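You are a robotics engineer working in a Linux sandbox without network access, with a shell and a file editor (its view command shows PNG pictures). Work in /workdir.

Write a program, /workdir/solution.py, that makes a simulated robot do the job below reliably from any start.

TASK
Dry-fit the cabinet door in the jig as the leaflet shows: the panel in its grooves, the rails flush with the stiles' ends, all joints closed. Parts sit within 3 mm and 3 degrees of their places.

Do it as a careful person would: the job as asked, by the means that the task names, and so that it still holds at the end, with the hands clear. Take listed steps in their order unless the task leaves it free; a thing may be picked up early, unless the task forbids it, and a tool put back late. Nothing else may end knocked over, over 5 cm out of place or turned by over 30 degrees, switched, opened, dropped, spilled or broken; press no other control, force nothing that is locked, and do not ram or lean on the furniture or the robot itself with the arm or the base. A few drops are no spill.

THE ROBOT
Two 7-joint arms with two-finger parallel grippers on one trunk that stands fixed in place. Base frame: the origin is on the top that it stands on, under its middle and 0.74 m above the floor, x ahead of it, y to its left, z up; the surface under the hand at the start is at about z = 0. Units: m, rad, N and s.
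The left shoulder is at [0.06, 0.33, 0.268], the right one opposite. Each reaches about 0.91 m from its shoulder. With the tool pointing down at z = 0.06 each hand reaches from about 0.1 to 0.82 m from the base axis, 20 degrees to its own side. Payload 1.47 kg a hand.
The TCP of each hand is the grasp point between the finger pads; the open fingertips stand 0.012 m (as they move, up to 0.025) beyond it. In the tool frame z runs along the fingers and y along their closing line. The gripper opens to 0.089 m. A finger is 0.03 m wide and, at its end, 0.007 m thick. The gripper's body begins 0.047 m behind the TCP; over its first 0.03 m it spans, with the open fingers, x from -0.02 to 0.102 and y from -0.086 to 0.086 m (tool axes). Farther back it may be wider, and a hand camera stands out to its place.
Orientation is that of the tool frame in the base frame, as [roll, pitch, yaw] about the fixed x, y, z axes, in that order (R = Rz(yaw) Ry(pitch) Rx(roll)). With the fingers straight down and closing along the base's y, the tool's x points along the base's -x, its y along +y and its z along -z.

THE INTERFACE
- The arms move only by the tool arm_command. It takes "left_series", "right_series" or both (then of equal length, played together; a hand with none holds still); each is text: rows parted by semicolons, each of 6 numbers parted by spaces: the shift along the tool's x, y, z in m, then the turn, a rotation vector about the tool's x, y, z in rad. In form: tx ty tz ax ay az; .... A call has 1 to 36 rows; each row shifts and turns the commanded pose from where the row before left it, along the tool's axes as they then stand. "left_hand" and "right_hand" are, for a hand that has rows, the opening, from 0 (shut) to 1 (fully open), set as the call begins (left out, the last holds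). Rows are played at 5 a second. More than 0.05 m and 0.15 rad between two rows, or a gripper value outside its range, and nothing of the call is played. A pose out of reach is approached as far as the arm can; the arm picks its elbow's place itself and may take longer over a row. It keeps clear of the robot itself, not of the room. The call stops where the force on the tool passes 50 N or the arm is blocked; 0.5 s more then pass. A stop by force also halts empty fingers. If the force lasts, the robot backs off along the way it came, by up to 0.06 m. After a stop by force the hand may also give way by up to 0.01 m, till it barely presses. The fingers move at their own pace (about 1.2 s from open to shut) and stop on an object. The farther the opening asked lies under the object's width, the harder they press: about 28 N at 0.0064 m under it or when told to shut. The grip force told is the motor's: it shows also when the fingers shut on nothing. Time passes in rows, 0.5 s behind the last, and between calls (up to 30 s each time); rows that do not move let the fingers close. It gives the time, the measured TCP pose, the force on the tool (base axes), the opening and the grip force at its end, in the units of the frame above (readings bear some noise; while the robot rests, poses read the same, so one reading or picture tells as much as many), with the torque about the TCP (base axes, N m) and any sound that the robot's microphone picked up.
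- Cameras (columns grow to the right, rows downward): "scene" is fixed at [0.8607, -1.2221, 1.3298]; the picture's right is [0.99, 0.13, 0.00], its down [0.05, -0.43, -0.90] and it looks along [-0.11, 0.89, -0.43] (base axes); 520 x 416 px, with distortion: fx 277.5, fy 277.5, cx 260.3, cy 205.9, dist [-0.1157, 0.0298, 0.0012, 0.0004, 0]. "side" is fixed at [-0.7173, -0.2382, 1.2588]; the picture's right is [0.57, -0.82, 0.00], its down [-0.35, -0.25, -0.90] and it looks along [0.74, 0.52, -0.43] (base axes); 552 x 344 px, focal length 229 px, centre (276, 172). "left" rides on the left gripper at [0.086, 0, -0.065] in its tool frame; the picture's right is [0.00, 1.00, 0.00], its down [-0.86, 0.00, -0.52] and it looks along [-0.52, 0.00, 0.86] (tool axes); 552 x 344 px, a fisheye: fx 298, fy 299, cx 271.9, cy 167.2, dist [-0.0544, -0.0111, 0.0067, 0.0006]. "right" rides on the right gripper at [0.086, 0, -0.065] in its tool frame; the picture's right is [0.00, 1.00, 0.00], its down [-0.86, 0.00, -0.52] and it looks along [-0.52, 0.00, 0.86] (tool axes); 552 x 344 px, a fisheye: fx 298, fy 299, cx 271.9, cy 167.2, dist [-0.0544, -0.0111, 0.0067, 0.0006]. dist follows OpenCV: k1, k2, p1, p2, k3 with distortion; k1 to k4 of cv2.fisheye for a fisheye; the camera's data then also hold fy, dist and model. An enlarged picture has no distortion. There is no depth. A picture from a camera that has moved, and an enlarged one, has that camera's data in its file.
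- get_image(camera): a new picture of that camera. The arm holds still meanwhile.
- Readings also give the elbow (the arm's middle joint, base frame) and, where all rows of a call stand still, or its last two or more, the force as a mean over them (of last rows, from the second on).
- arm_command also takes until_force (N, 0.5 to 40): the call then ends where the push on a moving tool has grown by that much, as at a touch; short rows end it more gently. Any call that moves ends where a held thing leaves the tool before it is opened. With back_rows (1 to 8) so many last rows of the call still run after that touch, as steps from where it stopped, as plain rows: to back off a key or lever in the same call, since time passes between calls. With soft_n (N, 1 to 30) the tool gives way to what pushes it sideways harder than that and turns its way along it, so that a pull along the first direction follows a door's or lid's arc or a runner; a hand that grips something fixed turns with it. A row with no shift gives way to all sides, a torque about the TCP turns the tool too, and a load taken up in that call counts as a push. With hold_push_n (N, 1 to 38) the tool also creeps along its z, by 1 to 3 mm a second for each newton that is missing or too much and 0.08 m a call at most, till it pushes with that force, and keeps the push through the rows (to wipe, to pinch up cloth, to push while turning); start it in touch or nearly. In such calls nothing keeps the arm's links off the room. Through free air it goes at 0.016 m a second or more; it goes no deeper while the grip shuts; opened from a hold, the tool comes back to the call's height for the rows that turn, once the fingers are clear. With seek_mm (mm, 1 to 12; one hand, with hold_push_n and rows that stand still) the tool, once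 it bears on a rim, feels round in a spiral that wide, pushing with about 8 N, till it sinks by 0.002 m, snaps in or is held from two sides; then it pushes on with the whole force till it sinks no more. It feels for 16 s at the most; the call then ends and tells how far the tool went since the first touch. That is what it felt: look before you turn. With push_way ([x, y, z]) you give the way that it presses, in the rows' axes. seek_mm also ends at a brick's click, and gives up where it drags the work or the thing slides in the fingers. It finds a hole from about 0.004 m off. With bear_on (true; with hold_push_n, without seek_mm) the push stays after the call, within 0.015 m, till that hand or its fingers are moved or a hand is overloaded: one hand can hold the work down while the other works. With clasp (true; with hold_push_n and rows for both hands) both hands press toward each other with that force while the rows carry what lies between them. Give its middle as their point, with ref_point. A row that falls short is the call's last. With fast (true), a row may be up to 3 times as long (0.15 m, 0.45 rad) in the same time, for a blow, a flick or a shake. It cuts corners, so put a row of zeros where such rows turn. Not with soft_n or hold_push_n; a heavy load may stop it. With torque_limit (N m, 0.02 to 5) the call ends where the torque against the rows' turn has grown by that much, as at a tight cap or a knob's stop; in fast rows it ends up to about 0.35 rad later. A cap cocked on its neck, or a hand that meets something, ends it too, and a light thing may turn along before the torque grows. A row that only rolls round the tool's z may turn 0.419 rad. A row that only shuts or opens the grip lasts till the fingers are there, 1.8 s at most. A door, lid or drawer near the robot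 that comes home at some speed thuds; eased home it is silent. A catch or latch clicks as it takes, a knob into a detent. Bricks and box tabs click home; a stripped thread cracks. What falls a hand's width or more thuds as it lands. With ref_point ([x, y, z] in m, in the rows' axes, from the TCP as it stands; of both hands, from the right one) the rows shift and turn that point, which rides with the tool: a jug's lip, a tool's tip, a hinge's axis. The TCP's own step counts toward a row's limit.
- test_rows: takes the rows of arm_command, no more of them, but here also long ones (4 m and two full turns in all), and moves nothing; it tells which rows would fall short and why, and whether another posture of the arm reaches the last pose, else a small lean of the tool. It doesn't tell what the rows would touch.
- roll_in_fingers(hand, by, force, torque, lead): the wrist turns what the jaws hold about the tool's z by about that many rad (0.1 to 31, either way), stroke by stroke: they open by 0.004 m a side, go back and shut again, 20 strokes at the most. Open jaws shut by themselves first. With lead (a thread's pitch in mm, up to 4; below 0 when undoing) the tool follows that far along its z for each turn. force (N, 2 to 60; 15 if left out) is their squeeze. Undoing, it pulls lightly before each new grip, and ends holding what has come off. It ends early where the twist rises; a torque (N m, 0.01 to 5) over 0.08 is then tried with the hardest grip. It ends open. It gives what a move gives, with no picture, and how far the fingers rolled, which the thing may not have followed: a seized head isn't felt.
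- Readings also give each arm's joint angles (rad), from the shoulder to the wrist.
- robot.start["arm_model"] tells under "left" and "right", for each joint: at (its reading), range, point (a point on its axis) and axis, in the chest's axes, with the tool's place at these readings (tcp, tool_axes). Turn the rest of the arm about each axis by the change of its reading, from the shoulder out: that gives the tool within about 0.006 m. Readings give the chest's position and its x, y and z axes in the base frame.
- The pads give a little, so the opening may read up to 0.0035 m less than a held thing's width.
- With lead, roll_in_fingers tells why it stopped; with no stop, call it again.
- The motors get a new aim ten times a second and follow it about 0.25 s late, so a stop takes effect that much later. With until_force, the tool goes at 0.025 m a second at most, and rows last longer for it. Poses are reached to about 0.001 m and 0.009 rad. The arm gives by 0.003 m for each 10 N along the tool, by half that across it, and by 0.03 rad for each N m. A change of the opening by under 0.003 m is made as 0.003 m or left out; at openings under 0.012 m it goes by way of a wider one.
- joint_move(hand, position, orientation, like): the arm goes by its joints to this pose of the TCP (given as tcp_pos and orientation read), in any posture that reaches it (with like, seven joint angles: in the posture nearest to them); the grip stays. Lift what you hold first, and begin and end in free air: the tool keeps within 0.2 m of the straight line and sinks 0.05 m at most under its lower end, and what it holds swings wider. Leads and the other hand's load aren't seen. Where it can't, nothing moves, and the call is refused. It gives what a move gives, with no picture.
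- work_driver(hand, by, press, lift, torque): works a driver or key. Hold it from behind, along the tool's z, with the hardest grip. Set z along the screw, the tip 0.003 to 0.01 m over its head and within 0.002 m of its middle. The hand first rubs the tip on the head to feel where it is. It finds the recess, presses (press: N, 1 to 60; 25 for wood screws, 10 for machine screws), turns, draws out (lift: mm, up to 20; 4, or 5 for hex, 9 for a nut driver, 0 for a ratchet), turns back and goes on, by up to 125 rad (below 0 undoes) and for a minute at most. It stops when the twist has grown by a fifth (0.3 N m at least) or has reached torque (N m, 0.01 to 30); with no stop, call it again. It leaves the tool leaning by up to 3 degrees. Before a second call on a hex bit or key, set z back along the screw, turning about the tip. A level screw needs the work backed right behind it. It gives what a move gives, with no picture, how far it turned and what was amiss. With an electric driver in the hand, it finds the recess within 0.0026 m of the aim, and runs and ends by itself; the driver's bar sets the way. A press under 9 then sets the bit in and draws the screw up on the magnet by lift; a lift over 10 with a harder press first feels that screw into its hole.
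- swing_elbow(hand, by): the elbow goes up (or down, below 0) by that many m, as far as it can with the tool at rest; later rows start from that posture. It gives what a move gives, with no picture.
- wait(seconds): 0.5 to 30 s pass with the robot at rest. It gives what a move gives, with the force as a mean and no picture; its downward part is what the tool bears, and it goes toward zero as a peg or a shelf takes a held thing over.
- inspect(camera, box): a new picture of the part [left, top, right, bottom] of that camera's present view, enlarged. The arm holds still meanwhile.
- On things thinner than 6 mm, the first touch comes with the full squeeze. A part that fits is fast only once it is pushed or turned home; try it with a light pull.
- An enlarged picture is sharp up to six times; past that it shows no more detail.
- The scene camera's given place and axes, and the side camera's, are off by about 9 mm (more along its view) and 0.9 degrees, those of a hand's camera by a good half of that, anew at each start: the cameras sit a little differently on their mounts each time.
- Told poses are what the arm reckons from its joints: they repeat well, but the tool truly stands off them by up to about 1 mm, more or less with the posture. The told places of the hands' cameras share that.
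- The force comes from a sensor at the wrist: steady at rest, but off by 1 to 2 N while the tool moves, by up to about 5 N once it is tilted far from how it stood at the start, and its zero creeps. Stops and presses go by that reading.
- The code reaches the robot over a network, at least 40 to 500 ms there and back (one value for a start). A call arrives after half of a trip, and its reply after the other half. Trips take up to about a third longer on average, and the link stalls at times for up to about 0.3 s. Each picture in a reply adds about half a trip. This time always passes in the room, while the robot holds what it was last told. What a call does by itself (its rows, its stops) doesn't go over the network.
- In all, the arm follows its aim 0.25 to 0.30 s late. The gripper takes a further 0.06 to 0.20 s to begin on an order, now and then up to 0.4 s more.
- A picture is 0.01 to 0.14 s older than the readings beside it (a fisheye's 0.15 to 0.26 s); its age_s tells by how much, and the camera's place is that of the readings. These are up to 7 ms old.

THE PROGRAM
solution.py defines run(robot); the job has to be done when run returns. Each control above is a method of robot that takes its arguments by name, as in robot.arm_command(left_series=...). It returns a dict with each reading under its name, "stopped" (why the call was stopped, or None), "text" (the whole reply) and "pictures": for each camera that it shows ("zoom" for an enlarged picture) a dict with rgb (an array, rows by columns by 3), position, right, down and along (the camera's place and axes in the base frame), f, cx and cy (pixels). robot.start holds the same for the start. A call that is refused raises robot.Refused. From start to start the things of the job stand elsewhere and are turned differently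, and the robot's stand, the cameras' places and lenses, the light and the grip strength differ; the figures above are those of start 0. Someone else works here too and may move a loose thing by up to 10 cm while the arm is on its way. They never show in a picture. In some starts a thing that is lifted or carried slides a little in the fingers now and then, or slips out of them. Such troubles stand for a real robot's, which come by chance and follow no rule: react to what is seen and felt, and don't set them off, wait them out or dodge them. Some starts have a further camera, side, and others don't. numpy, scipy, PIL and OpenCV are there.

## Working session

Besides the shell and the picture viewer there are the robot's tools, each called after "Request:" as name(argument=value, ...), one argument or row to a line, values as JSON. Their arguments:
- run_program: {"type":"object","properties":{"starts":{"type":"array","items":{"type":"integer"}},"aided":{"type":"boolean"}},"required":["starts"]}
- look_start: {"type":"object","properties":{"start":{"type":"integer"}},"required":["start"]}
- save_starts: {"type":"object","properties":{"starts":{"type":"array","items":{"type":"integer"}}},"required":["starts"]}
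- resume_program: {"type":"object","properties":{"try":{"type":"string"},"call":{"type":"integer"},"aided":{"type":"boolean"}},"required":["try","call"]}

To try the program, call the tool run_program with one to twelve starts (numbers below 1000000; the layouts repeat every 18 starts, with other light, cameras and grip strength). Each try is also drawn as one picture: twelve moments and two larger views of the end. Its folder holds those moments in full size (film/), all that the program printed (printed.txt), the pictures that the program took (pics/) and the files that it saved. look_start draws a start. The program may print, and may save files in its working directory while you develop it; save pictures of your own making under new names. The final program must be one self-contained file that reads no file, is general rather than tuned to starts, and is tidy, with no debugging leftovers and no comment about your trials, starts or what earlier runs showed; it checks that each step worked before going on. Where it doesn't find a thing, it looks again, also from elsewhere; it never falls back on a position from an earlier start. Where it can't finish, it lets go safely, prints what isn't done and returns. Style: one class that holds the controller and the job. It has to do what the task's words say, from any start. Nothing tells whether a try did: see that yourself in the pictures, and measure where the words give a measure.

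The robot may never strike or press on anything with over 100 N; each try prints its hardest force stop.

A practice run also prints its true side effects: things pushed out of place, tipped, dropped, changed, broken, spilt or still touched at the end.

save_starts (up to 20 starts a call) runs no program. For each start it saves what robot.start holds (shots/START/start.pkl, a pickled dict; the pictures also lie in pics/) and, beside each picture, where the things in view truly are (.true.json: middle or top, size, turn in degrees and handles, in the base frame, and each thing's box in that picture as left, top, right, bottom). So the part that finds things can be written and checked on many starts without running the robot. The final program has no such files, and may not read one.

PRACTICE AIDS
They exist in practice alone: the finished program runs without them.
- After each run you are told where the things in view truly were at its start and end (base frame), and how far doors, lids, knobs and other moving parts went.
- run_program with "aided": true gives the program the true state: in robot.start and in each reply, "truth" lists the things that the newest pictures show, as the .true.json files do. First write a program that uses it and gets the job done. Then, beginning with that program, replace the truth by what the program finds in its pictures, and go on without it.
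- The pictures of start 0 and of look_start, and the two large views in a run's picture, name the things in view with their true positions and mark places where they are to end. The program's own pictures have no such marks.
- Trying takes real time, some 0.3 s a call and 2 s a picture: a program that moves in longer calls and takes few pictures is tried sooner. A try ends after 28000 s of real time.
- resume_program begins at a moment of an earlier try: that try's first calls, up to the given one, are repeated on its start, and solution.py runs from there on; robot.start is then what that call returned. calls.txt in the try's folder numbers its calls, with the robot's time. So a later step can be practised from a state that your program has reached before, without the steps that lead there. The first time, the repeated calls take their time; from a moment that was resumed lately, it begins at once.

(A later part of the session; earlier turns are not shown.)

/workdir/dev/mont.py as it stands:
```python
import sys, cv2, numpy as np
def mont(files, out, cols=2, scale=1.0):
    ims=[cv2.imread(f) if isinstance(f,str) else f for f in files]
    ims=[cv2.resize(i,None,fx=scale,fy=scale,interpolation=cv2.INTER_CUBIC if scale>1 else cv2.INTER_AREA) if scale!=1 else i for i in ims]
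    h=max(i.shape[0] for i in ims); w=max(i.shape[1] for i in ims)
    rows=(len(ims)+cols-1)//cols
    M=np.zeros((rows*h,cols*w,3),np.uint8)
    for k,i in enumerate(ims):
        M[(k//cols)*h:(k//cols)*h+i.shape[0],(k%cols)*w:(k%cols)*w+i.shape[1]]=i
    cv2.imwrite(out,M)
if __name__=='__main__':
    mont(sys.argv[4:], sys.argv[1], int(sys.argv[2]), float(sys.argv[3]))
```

View /workdir/view/a.png

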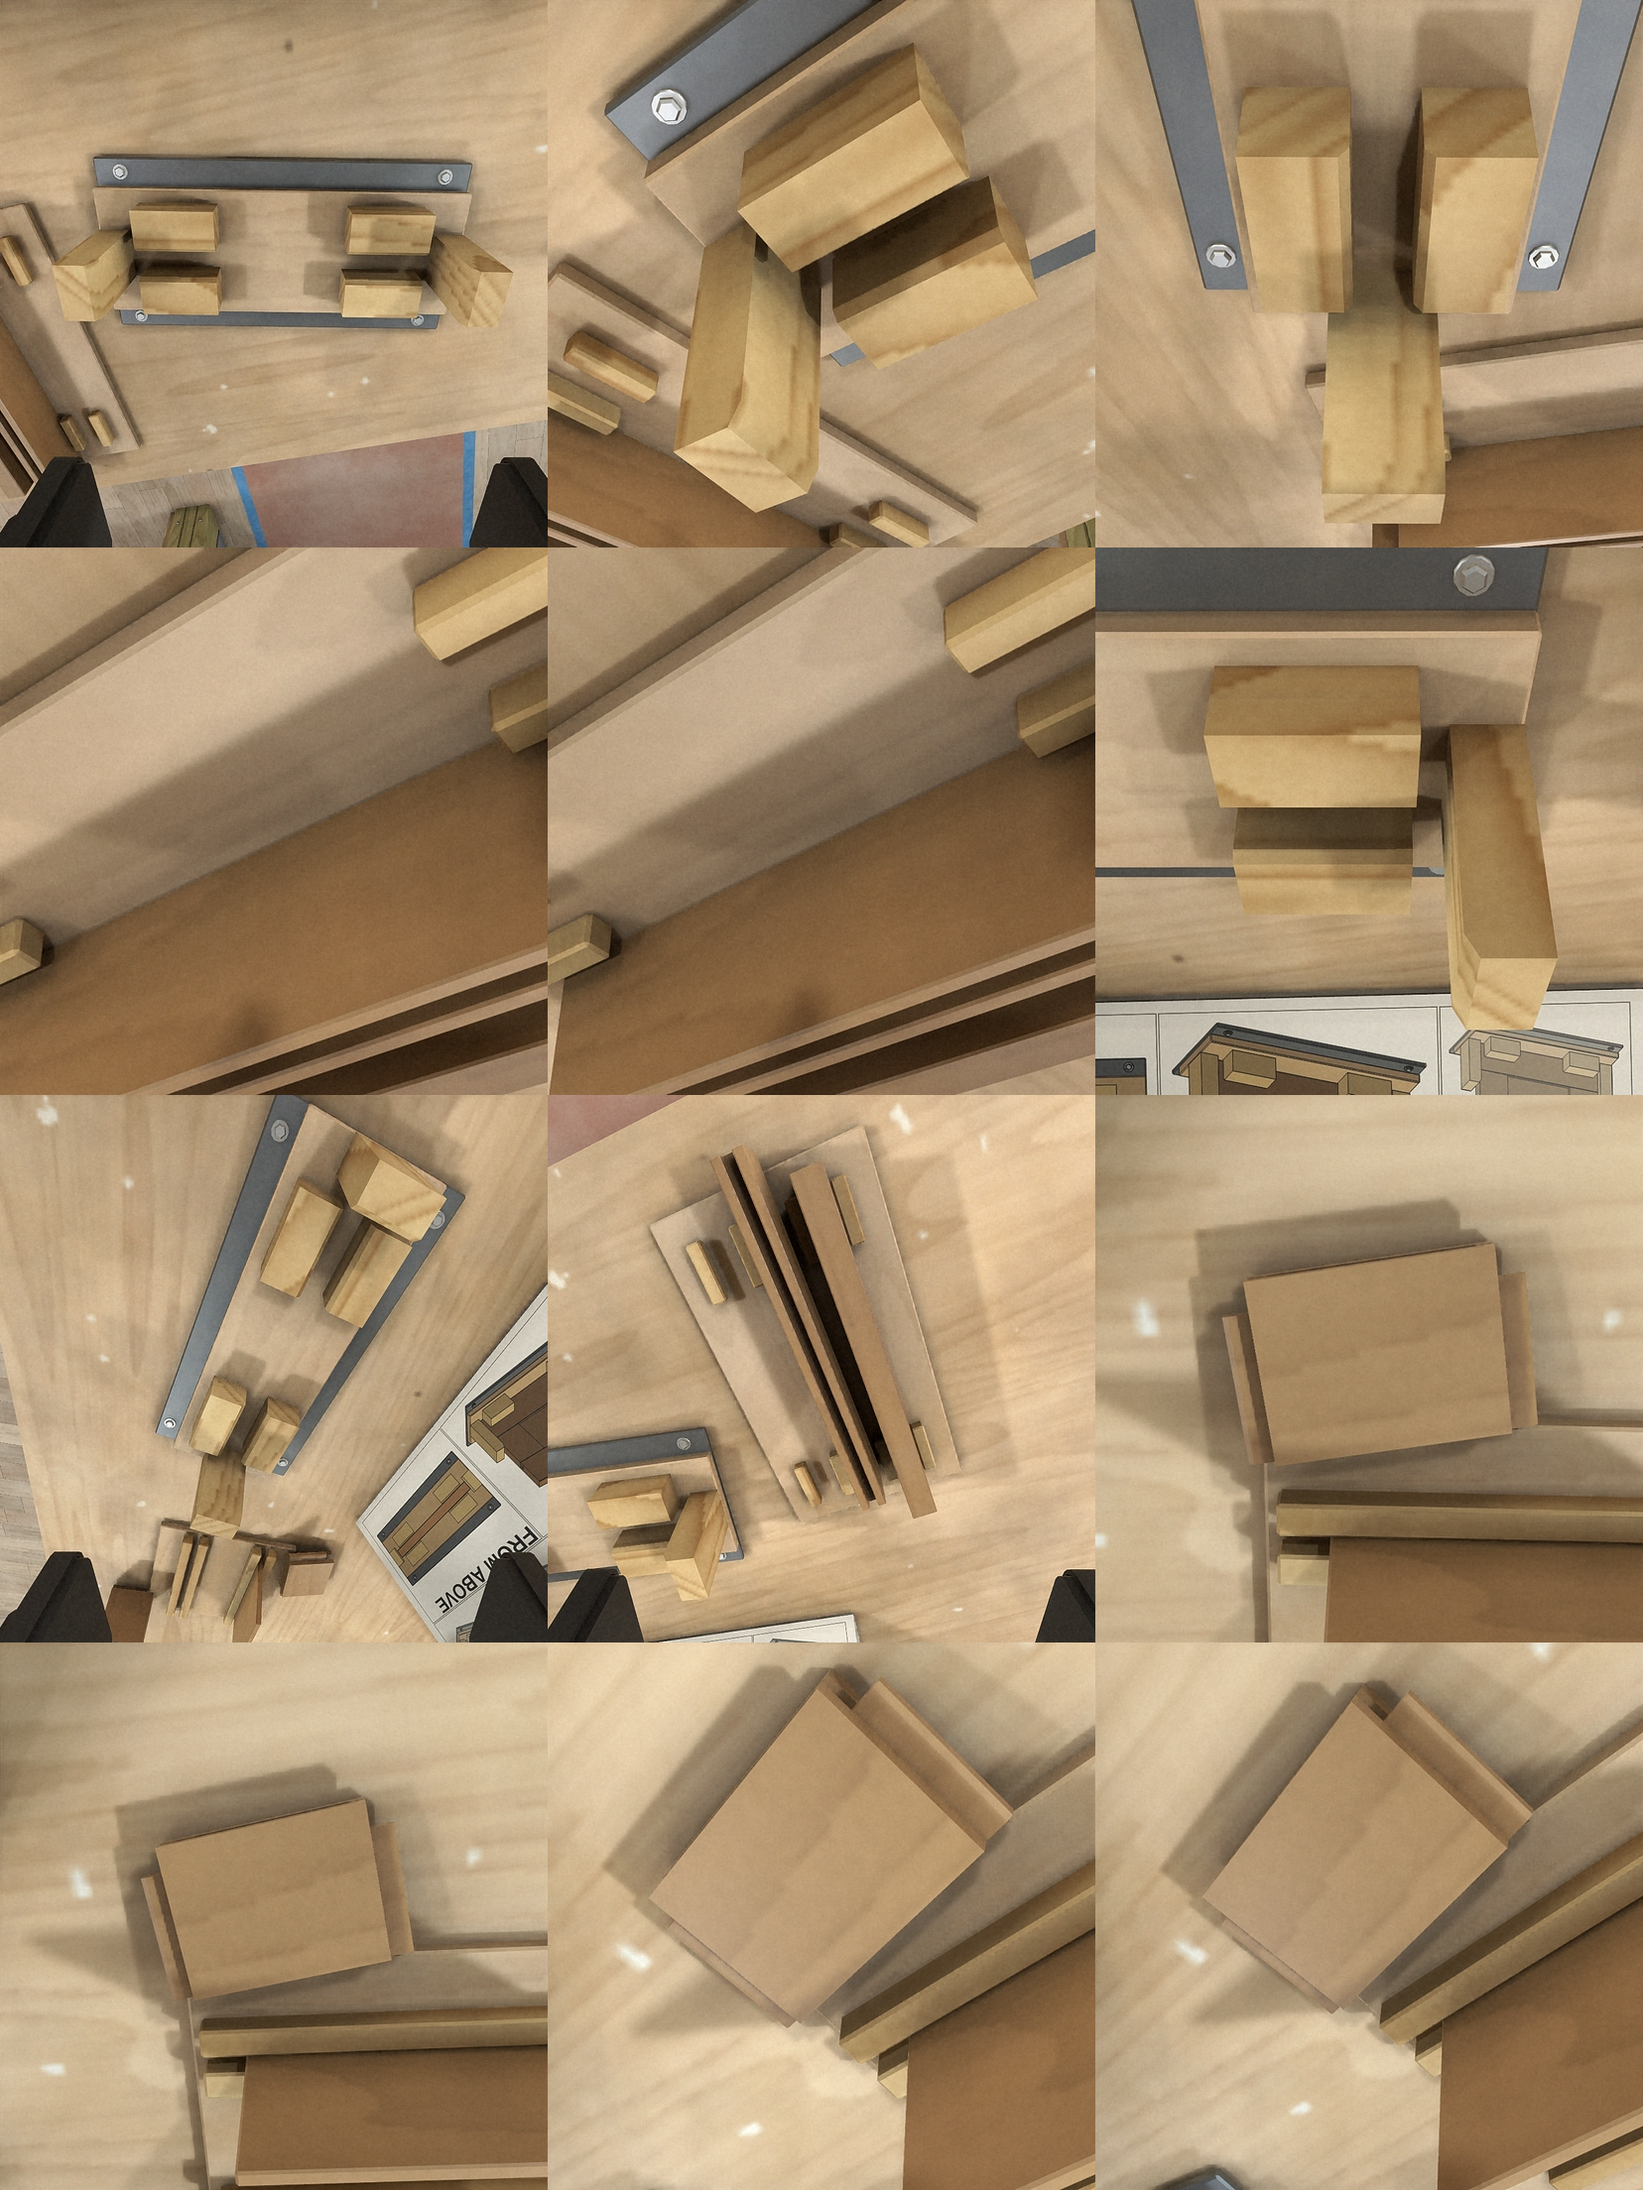

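```bash
cd /workdir; grep -v float64 runs/004_start0/printed.txt | cut -c1-330; python3 - <<'EOF'
import cv2,sys,glob
sys.path.insert(0,'dev')
from mont import mont
f=sorted(glob.glob('runs/004_start0/film/*.png'))
print(cv2.imread(f[0]).shape)
ims=[cv2.imread(f[i])[160:370,70:300] for i in (0,3,4,11)]
ims+=[cv2.imread('shots/0/pics/000_side.png')[134:344,200:430], cv2.imread('shots/6/pics/000_scene.png')[130:340,130:360]]
mont(ims,'view/a.png',3,2.3)
mont([f'shots/{s}/pics/000_scene.png' for s in (2,9,16)]+[f'shots/{s}/pics/000_side.png' for s in (6,9,14)],'view/b.png',3,1)
EOF
```

```text
right t 1.3 err [ 0.1  0.2 -0.8] [-0.0036 -0.004  -0.0024] None [0.649, 0.133, 0.12, 1.606, -0.017, 1.4, -2.175] F [-0.1, 0.1, -0.2] w 0.0888 []
['stopped', 'text', '1.55 times; it has an f, cx and cy of its own', 'truth', 'pictures']
right t 4.4 err [-0.5  0.1  0.9] [ 0.0046 -0.005   0.0024] None [0.728, -0.007, 0.187, 2.105, -0.44, 1.147, -1.22] F [-0.2, 0.1, -0.3] w 0.0888 []
right t 8.1 err [-0.8  0.2 -0.3] [-0.0001  0.004   0.0005] None [0.754, 0.567, 0.091, 1.309, -0.29, 1.703, -0.496] F [-0.2, 0.0, -0.1] w 0.0888 []
right t 11.8 err [-76.5  69.8   9.9] [-0.107   0.0319 -0.1783] None [0.49, 1.161, -0.124, 0.363, -0.185, 2.112, -0.595] F [-0.1, 0.1, -0.1] w 0.0888 []
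right t 14.0 err [-102.   121.9   21.2] [-0.486   0.0267 -0.7513] None [0.487, 1.145, -0.12, 0.394, -0.183, 2.098, -0.583] F [-0.2, 0.2, -0.1] w 0.0888 []
right t 17.9 err [-0.6 -0.1  0.6] [ 0.0026 -0.004   0.0058] None [0.534, 0.585, -0.283, 1.3, 0.382, 1.733, 0.449] F [-0.1, 0.3, 0.5] w 0.0888 []
right t 21.9 err [-0.2 -0.  -0.2] [ 0.0005 -0.006  -0.0053] None [0.815, 0.023, -0.346, 1.794, 0.215, 1.279, 1.766] F [0.2, -0.2, 0.0] w 0.0888 []
right t 25.6 err [-0.2 -0.2  0.9] [-0.0056  0.004   0.0006] None [0.595, 0.052, -0.466, 1.761, 0.017, 1.333, 0.487] F [0.0, 0.1, 0.0] w 0.0888 []
left t 28.7 err [-238.8 -111.9   93.6] [-0.0181  0.0909 -0.2659] stopped in row 3 (left hand): the arm was blocked (upper arm on something outside); the commanded pose is now the measured one [-0.656, -0.782, 0.469, 2.445, 0.328, 1.421, 2.751] F [0.1, 0.5, 0.1] w 0.0888 []
left t 31.9 err [-238.5 -171.3  101.3] [-0.4561  0.4426 -1.4338] stopped in row 3 (left hand): the arm was blocked (upper arm on something outside); the commanded pose is now the measured one [-0.639, -0.775, 0.431, 2.485, 0.333, 1.368, 2.649] F [0.2, 0.2, 0.1] w 0.0888 []
left t 35.3 err [ -0.8 -31.4  56.6] [-0.158   0.188  -0.6057] stopped in row 8 (left hand): the arm was blocked; the commanded pose is now the measured one [-0.471, -0.675, 0.099, 2.679, 0.389, 1.134, 1.815] F [0.2, 0.1, -0.4] w 0.0888 []
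left t 37.5 err [-300.4  -85.8   42.9] [-0.8571  0.1117 -1.9225] stopped in row 2 (left hand): the arm was blocked (upper arm on something outside); the commanded pose is now the measured one [-0.468, -0.675, 0.098, 2.676, 0.389, 1.129, 1.803] F [0.0, 0.1, -0.4] w 0.0888 []
(400, 640, 3)
```

View /workdir/view/a.png

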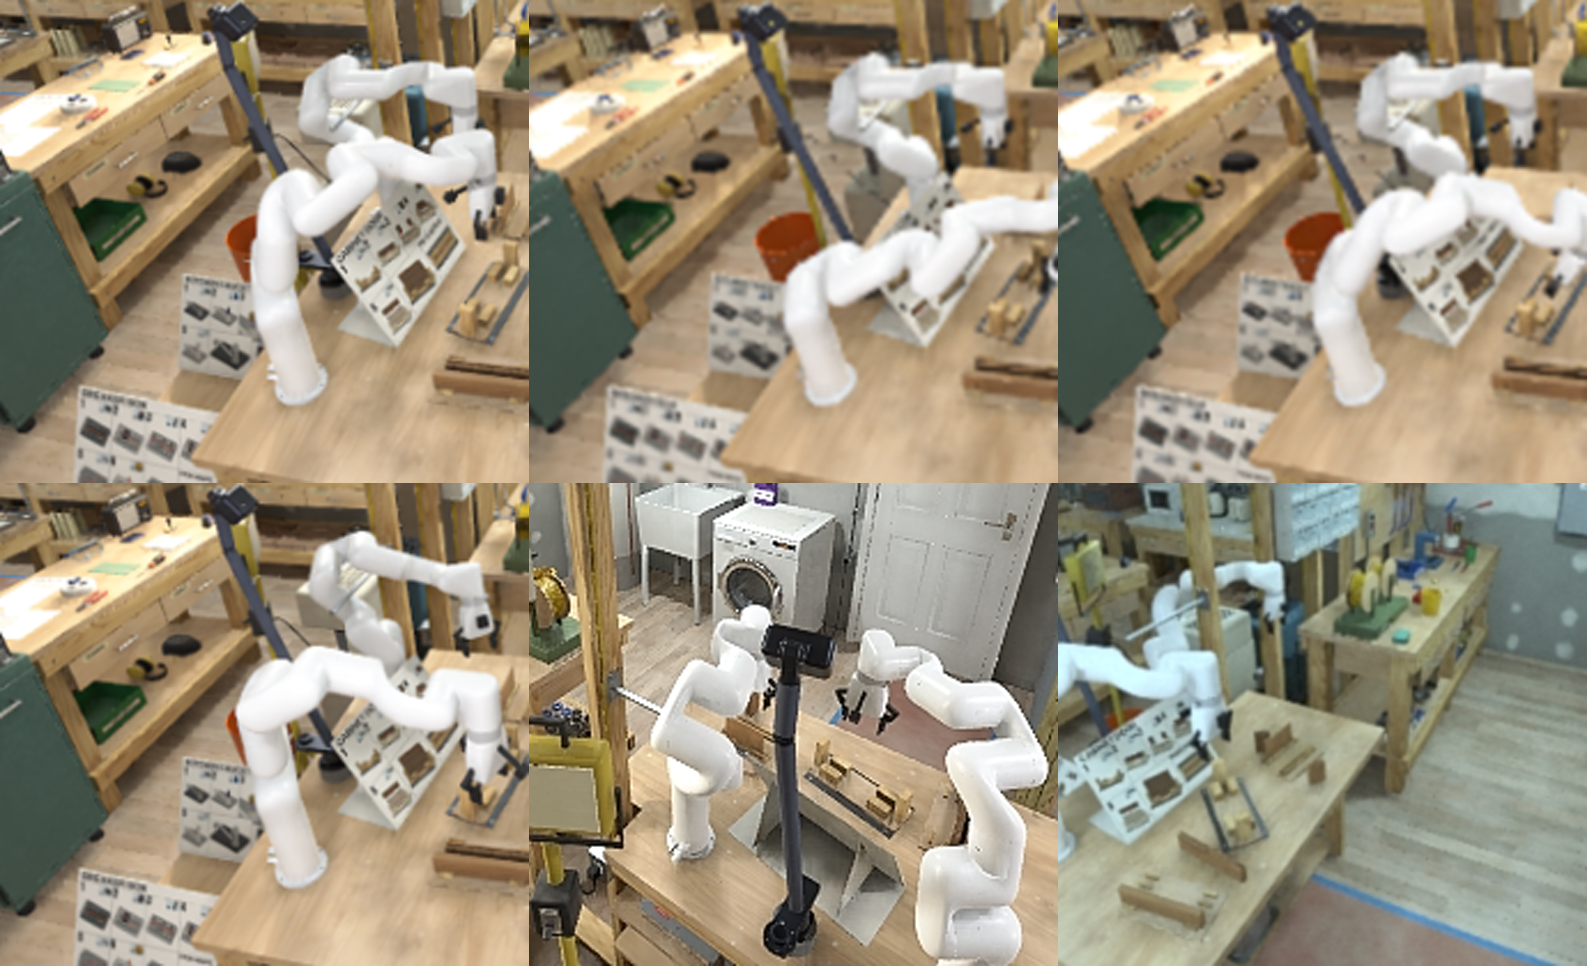

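View /workdir/view/b.png

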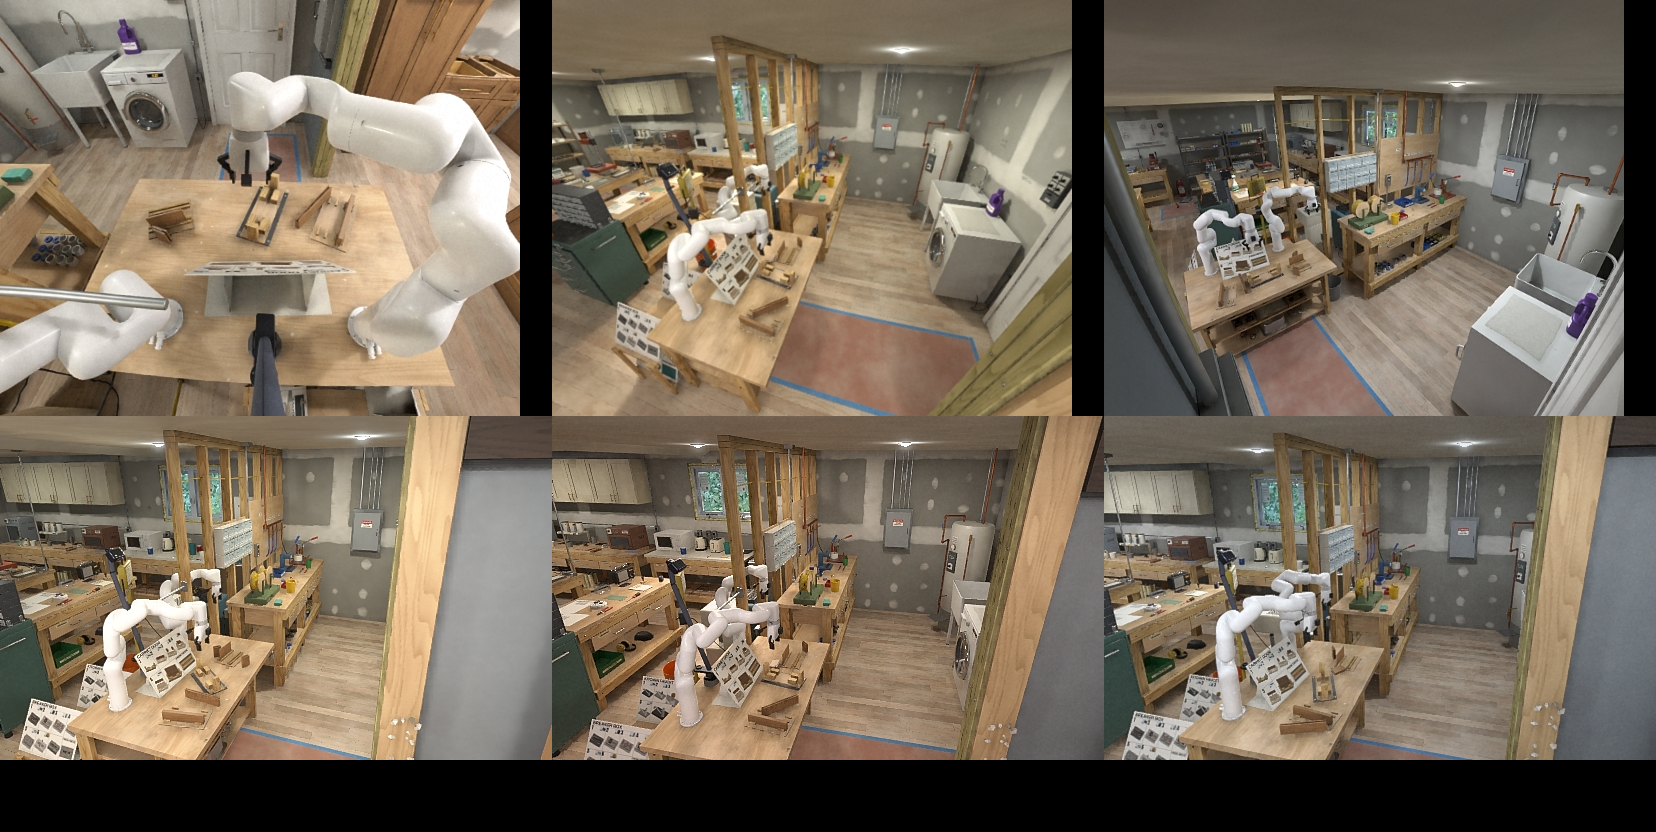

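```bash
cd /workdir
python3 -c "
import pickle,numpy as np
for s in range(18):
    d=pickle.load(open(f'shots/{s}/start.pkl','rb'))
    print(s,d['left_joint angles'],d['left_elbow'],d['left_orientation'][2],d['right_joint angles'], d['pictures'].get('side',{}).get('position'))
"
cat > solution.py <<'EOF'
import numpy as np, pickle
def run(robot):
    out=[]
    for n in ('scene','side'):
        c=robot.start['pictures'].get(n)
        if c is None: continue
        P=np.array([[x,y,z] for x in (-0.15,0.1) for y in (0.1,0.85) for z in (0.4,0.65)])-c['position']
        zc=np.maximum(P@c['along'],0.05)
        u=c['cx']+c['f']*(P@c['right'])/zc; v=c['cy']+c['f']*(P@c['down'])/zc
        H,W=c['rgb'].shape[:2]
        try:
            r=robot.inspect(camera=n, box=[int(max(0,u.min())),int(max(0,v.min())),int(min(W,u.max())),int(min(H,v.max()))])
            out.append(r['pictures']['zoom'])
        except robot.Refused as e: print(e)
    pickle.dump(out,open('pics.pkl','wb'))
EOF
```

```text
0 [-0.646, -0.826, 0.464, 2.421, 0.335, 1.496, 2.796] [-0.0721, 0.201, 0.5008] -3.141 [0.639, 0.234, 0.122, 1.637, -0.03, 1.271, -2.379] [-0.7173 -0.2382  1.2588]
1 [0.497, -1.115, 0.021, 2.66, 0.019, 1.595, -2.635] [-0.1518, 0.443, 0.444] 3.141 [1.131, -0.634, -0.888, 2.208, -0.485, 1.393, -2.697] [ 1.5968 -1.5288  1.4326]
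2 [0.552, -0.981, -1.319, 1.585, -0.963, 1.772, 2.279] [-0.1139, 0.4969, 0.4421] -3.14 [0.789, 0.093, 0.082, 1.641, -0.007, 1.408, -2.269] None
3 [-0.735, -0.916, 0.435, 2.459, 0.34, 1.552, 2.674] [-0.0759, 0.1771, 0.4839] 3.141 [0.744, 0.033, 0.087, 1.765, -0.003, 1.342, -2.309] [ 0.8256 -1.6862  1.3404]
4 [-0.295, -0.712, -0.03, 2.473, -0.019, 1.379, 2.827] [-0.085, 0.2871, 0.5239] 3.14 [0.405, 0.281, 0.311, 1.497, -0.087, 1.375, -2.421] [ 0.5985 -1.6472  1.4325]
5 [0.428, -1.108, 0.045, 2.559, 0.044, 1.689, -2.688] [-0.1581, 0.427, 0.446] 3.141 [0.597, 0.208, 0.143, 1.44, -0.03, 1.496, -2.402] [-0.9005 -0.636   1.4328]
6 [0.494, -0.923, -1.468, 1.765, -0.918, 1.534, 2.281] [-0.1181, 0.485, 0.449] -3.14 [0.501, 0.113, 0.176, 1.696, -0.021, 1.333, -2.461] [ 1.4694 -1.6206  1.321 ]
7 [0.412, -0.955, 0.091, 2.499, 0.075, 1.592, -2.674] [-0.1331, 0.409, 0.4801] -3.14 [0.311, 0.173, 0.333, 1.466, -0.058, 1.511, -2.499] [ 0.6032 -1.3333  1.308 ]
8 [0.368, -0.908, 0.129, 2.461, 0.101, 1.583, -2.691] [-0.1278, 0.395, 0.49] 3.141 [0.115, 0.08, 0.4, 1.724, -0.031, 1.346, -2.618] None
9 [0.48, -0.93, -1.354, 1.592, -0.915, 1.731, 2.199] [-0.1181, 0.4811, 0.4519] 3.141 [0.66, 0.253, 0.108, 1.401, -0.028, 1.487, -2.372] [ 1.1352 -1.6137  1.4076]
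10 [-0.759, -0.92, 0.478, 2.482, 0.375, 1.525, 2.67] [-0.0721, 0.172, 0.4831] 3.142 [0.414, 0.079, 0.232, 1.569, -0.017, 1.496, -2.494] [-0.0208 -0.7239  1.4357]
11 [0.351, -0.906, 0.117, 2.346, 0.091, 1.702, -2.71] [-0.1279, 0.3921, 0.4899] 3.138 [0.59, 0.204, 0.152, 1.475, -0.031, 1.464, -2.4] [ 0.5907 -0.8705  1.4259]
12 [-0.604, -0.763, 0.386, 2.224, 0.264, 1.642, 2.843] [-0.0659, 0.2192, 0.513] -3.141 [0.469, 0.086, 0.187, 1.721, -0.014, 1.337, -2.484] None
13 [0.389, -0.899, 0.14, 2.576, 0.112, 1.459, -2.676] [-0.1249, 0.398, 0.4911] 3.142 [0.201, 0.4, 0.511, 1.468, -0.201, 1.325, -2.412] [ 0.6627 -1.2747  1.2334]
14 [-1.663, -0.291, 0.408, 2.128, 0.119, 1.283, 1.838] [0.0841, 0.2941, 0.5629] -3.141 [0.763, 0.059, 0.082, 1.632, -0.005, 1.45, -2.297] [ 1.2831 -1.728   1.2378]
15 [-0.639, -0.869, 0.3, 2.325, 0.229, 1.66, 2.723] [-0.0848, 0.2031, 0.4949] -3.14 [0.766, 0.049, 0.077, 1.778, -0.003, 1.312, -2.299] [ 0.9218 -1.3237  1.3137]
16 [-1.915, -0.314, 0.564, 1.916, 0.166, 1.492, 1.756] [0.1032, 0.294, 0.5601] 3.14 [0.628, 0.204, 0.108, 1.461, -0.024, 1.477, -2.403] [-0.1095 -0.6983  1.3933]
17 [-0.37, -0.756, 0.312, 2.539, 0.218, 1.337, 2.951] [-0.087, 0.256, 0.516] 3.14 [0.433, 0.094, 0.23, 1.688, -0.023, 1.363, -2.473] [ 1.4475 -0.8068  1.4267]
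```

Request:
run_program(
  starts=[0,1,2,4,6,13],
  aided=true,
)

```text
start 0: the program ran to its end; ended at 0 s after 2 calls; force stops 0; side effects: none; picture: runs/005_start0/film.png
truly, at the start (base frame, m): door jig middle [0.466, 0.02, 0.055], turned -102.0 degrees; grooved stile middle [0.539, -0.248, 0.038], turned -179.0 degrees; tenoned rail middle [0.585, 0.444, 0.047], turned 179.0 degrees; tenoned rail middle [0.362, 0.337, 0.015], turned -174.0 degrees; thin door panel middle [0.43, 0.389, 0.056], turned 86.0 degrees; grooved stile middle [0.518, -0.283, 0.038], turned -180.0 degrees; leaflet middle [0.197, 0.043, 0.133], turned 80.0 degrees; rail board middle [0.475, 0.386, 0.012], turned 86.0 degrees; stile board middle [0.518, -0.248, 0.011], turned 90.0 degrees
truly, at the end (base frame, m): door jig middle [0.466, 0.02, 0.055], turned -102.0 degrees; grooved stile middle [0.539, -0.248, 0.038], turned -179.0 degrees; tenoned rail middle [0.585, 0.444, 0.047], turned 179.0 degrees; tenoned rail middle [0.362, 0.337, 0.015], turned -174.0 degrees; thin door panel middle [0.43, 0.389, 0.056], turned 86.0 degrees; grooved stile middle [0.518, -0.283, 0.038], turned -180.0 degrees; leaflet middle [0.197, 0.043, 0.133], turned 80.0 degrees; rail board middle [0.475, 0.386, 0.012], turned 86.0 degrees; stile board middle [0.518, -0.248, 0.011], turned 90.0 degrees

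start 1: the program ran to its end; ended at 1 s after 2 calls; force stops 0; side effects: none; picture: runs/005_start1/film.png
truly, at the start (base frame, m): door jig middle [0.529, 0.128, 0.055], turned -2.0 degrees; grooved stile middle [0.508, -0.056, 0.029], turned 4.0 degrees; tenoned rail middle [0.379, 0.455, 0.047], turned -105.0 degrees; tenoned rail middle [0.472, 0.571, 0.051], turned 94.0 degrees; thin door panel middle [0.443, 0.493, 0.056], turned 89.0 degrees; grooved stile middle [0.498, -0.202, 0.038], turned -179.0 degrees; leaflet middle [0.19, 0.045, 0.133], turned 98.0 degrees; stile board middle [0.498, -0.167, 0.011], turned 91.0 degrees
truly, at the end (base frame, m): door jig middle [0.529, 0.128, 0.055], turned -2.0 degrees; grooved stile middle [0.508, -0.056, 0.029], turned 4.0 degrees; tenoned rail middle [0.379, 0.455, 0.047], turned -105.0 degrees; tenoned rail middle [0.472, 0.571, 0.051], turned 94.0 degrees; thin door panel middle [0.443, 0.493, 0.056], turned 89.0 degrees; grooved stile middle [0.498, -0.202, 0.038], turned -179.0 degrees; leaflet middle [0.19, 0.045, 0.133], turned 98.0 degrees; stile board middle [0.498, -0.167, 0.011], turned 91.0 degrees

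start 2: the program ran to its end; ended at 0 s after 1 calls; force stops 0; side effects: none; picture: runs/005_start2/film.png
truly, at the start (base frame, m): door jig middle [0.502, 0.016, 0.055], turned 163.0 degrees; grooved stile middle [0.525, -0.197, 0.034], turned -41.0 degrees; tenoned rail middle [0.35, 0.405, 0.047], turned -109.0 degrees; tenoned rail middle [0.451, 0.393, 0.051], turned -70.0 degrees; thin door panel middle [0.417, 0.403, 0.056], turned 110.0 degrees; grooved stile middle [0.461, -0.32, 0.038], turned 156.0 degrees; leaflet middle [0.184, -0.006, 0.133], turned 93.0 degrees
truly, at the end (base frame, m): door jig middle [0.502, 0.016, 0.055], turned 163.0 degrees; grooved stile middle [0.525, -0.197, 0.034], turned -41.0 degrees; tenoned rail middle [0.35, 0.405, 0.047], turned -109.0 degrees; tenoned rail middle [0.451, 0.393, 0.051], turned -70.0 degrees; thin door panel middle [0.417, 0.403, 0.056], turned 110.0 degrees; grooved stile middle [0.461, -0.32, 0.038], turned 156.0 degrees; leaflet middle [0.184, -0.006, 0.133], turned 93.0 degrees

start 4: the program ran to its end; ended at 1 s after 2 calls; force stops 0; side effects: none; picture: runs/005_start4/film.png
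truly, at the start (base frame, m): door jig middle [0.503, 0.039, 0.055], turned -91.0 degrees; grooved stile middle [0.452, -0.172, 0.029], turned 6.0 degrees; tenoned rail middle [0.367, 0.371, 0.047], turned -97.0 degrees; tenoned rail middle [0.463, 0.261, 0.014], turned 101.0 degrees; thin door panel middle [0.444, 0.387, 0.056], turned 92.0 degrees; grooved stile middle [0.516, -0.335, 0.038], turned -179.0 degrees; rail board middle [0.489, 0.389, 0.012], turned 92.0 degrees; leaflet middle [0.206, 0.033, 0.133], turned 92.0 degrees; stile board middle [0.516, -0.3, 0.011], turned 91.0 degrees
truly, at the end (base frame, m): door jig middle [0.503, 0.039, 0.055], turned -91.0 degrees; grooved stile middle [0.452, -0.172, 0.029], turned 6.0 degrees; tenoned rail middle [0.367, 0.371, 0.047], turned -97.0 degrees; tenoned rail middle [0.463, 0.261, 0.014], turned 101.0 degrees; thin door panel middle [0.444, 0.387, 0.056], turned 92.0 degrees; grooved stile middle [0.516, -0.335, 0.038], turned -179.0 degrees; rail board middle [0.489, 0.389, 0.012], turned 92.0 degrees; leaflet middle [0.206, 0.033, 0.133], turned 92.0 degrees; stile board middle [0.516, -0.3, 0.011], turned 91.0 degrees

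start 6: the program ran to its end; ended at 1 s after 2 calls; force stops 0; side effects: none; picture: runs/005_start6/film.png
truly, at the start (base frame, m): door jig middle [0.446, 0.035, 0.055], turned 142.0 degrees; grooved stile middle [0.511, -0.151, 0.029], turned 175.0 degrees; tenoned rail middle [0.359, 0.338, 0.047], turned 43.0 degrees; tenoned rail middle [0.613, 0.275, 0.047], turned 58.0 degrees; thin door panel middle [0.42, 0.349, 0.056], turned 82.0 degrees; grooved stile middle [0.505, -0.344, 0.038], turned -171.0 degrees; leaflet middle [0.165, 0.003, 0.133], turned 87.0 degrees; stile board middle [0.499, -0.31, 0.011], turned 99.0 degrees
truly, at the end (base frame, m): door jig middle [0.446, 0.035, 0.055], turned 142.0 degrees; grooved stile middle [0.511, -0.151, 0.029], turned 175.0 degrees; tenoned rail middle [0.359, 0.338, 0.047], turned 43.0 degrees; tenoned rail middle [0.613, 0.275, 0.047], turned 58.0 degrees; thin door panel middle [0.42, 0.349, 0.056], turned 82.0 degrees; grooved stile middle [0.505, -0.344, 0.038], turned -171.0 degrees; leaflet middle [0.165, 0.003, 0.133], turned 87.0 degrees; stile board middle [0.499, -0.31, 0.011], turned 99.0 degrees

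start 13: the program ran to its end; ended at 1 s after 2 calls; force stops 0; side effects: none; picture: runs/005_start13/film.png
truly, at the start (base frame, m): 
truly, at the end (base frame, m):
```

```bash
cd /workdir; ls runs; python3 dev/mont.py view/a.png 3 1 runs/00[5-9]*/pics/*_zoom.png runs/010*/pics/*_zoom.png
```

```text
002_start0
003_start0
004_start0
005_start0
005_start1
005_start13
005_start2
005_start4
005_start6[ WARN:0@0.076] global loadsave.cpp:275 findDecoder imread_('runs/010*/pics/*_zoom.png'): can't open/read file: check file path/integrity
Traceback (most recent call last):
  File "/workdir/dev/mont.py", line 12, in <module>
    mont(sys.argv[4:], sys.argv[1], int(sys.argv[2]), float(sys.argv[3]))
    ~~~~^^^^^^^^^^^^^^^^^^^^^^^^^^^^^^^^^^^^^^^^^^^^^^^^^^^^^^^^^^^^^^^^^
  File "/workdir/dev/mont.py", line 5, in mont
    h=max(i.shape[0] for i in ims); w=max(i.shape[1] for i in ims)
  File "/workdir/dev/mont.py", line 5, in <genexpr>
    h=max(i.shape[0] for i in ims); w=max(i.shape[1] for i in ims)
          ^^^^^^^
AttributeError: 'NoneType' object has no attribute 'shape'
```

View /workdir/view/a.png

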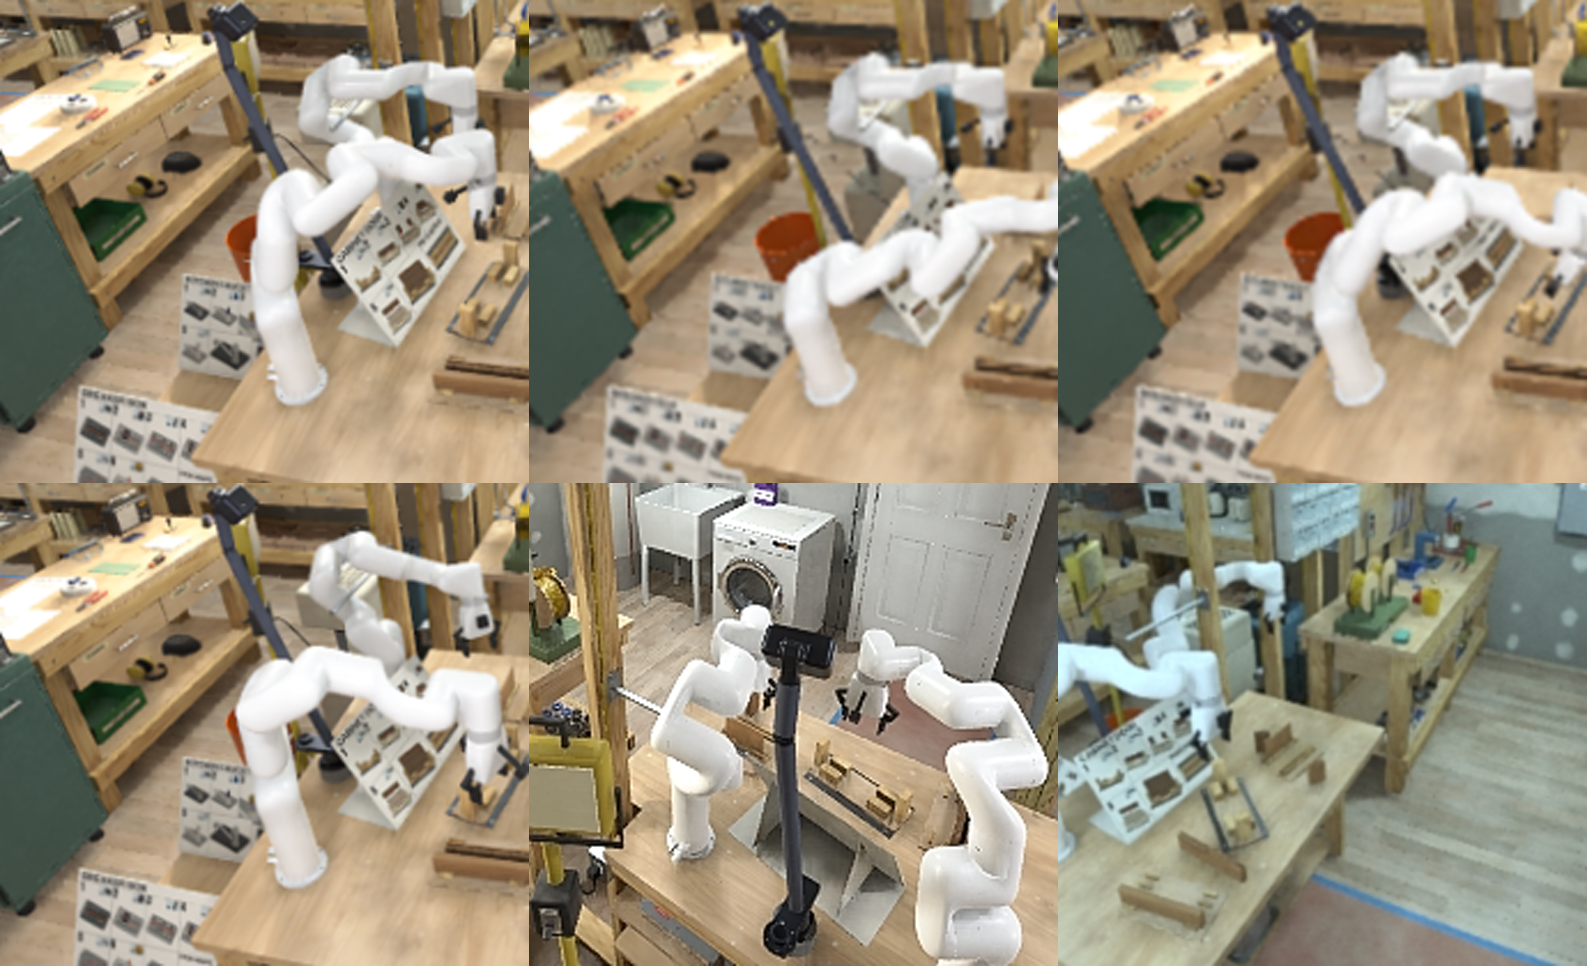

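```bash
cd /workdir; python3 dev/mont.py view/a.png 3 1 runs/005_start{0,1,2,4,6,13}/pics/*_zoom.png
```

```text
(no output)
```

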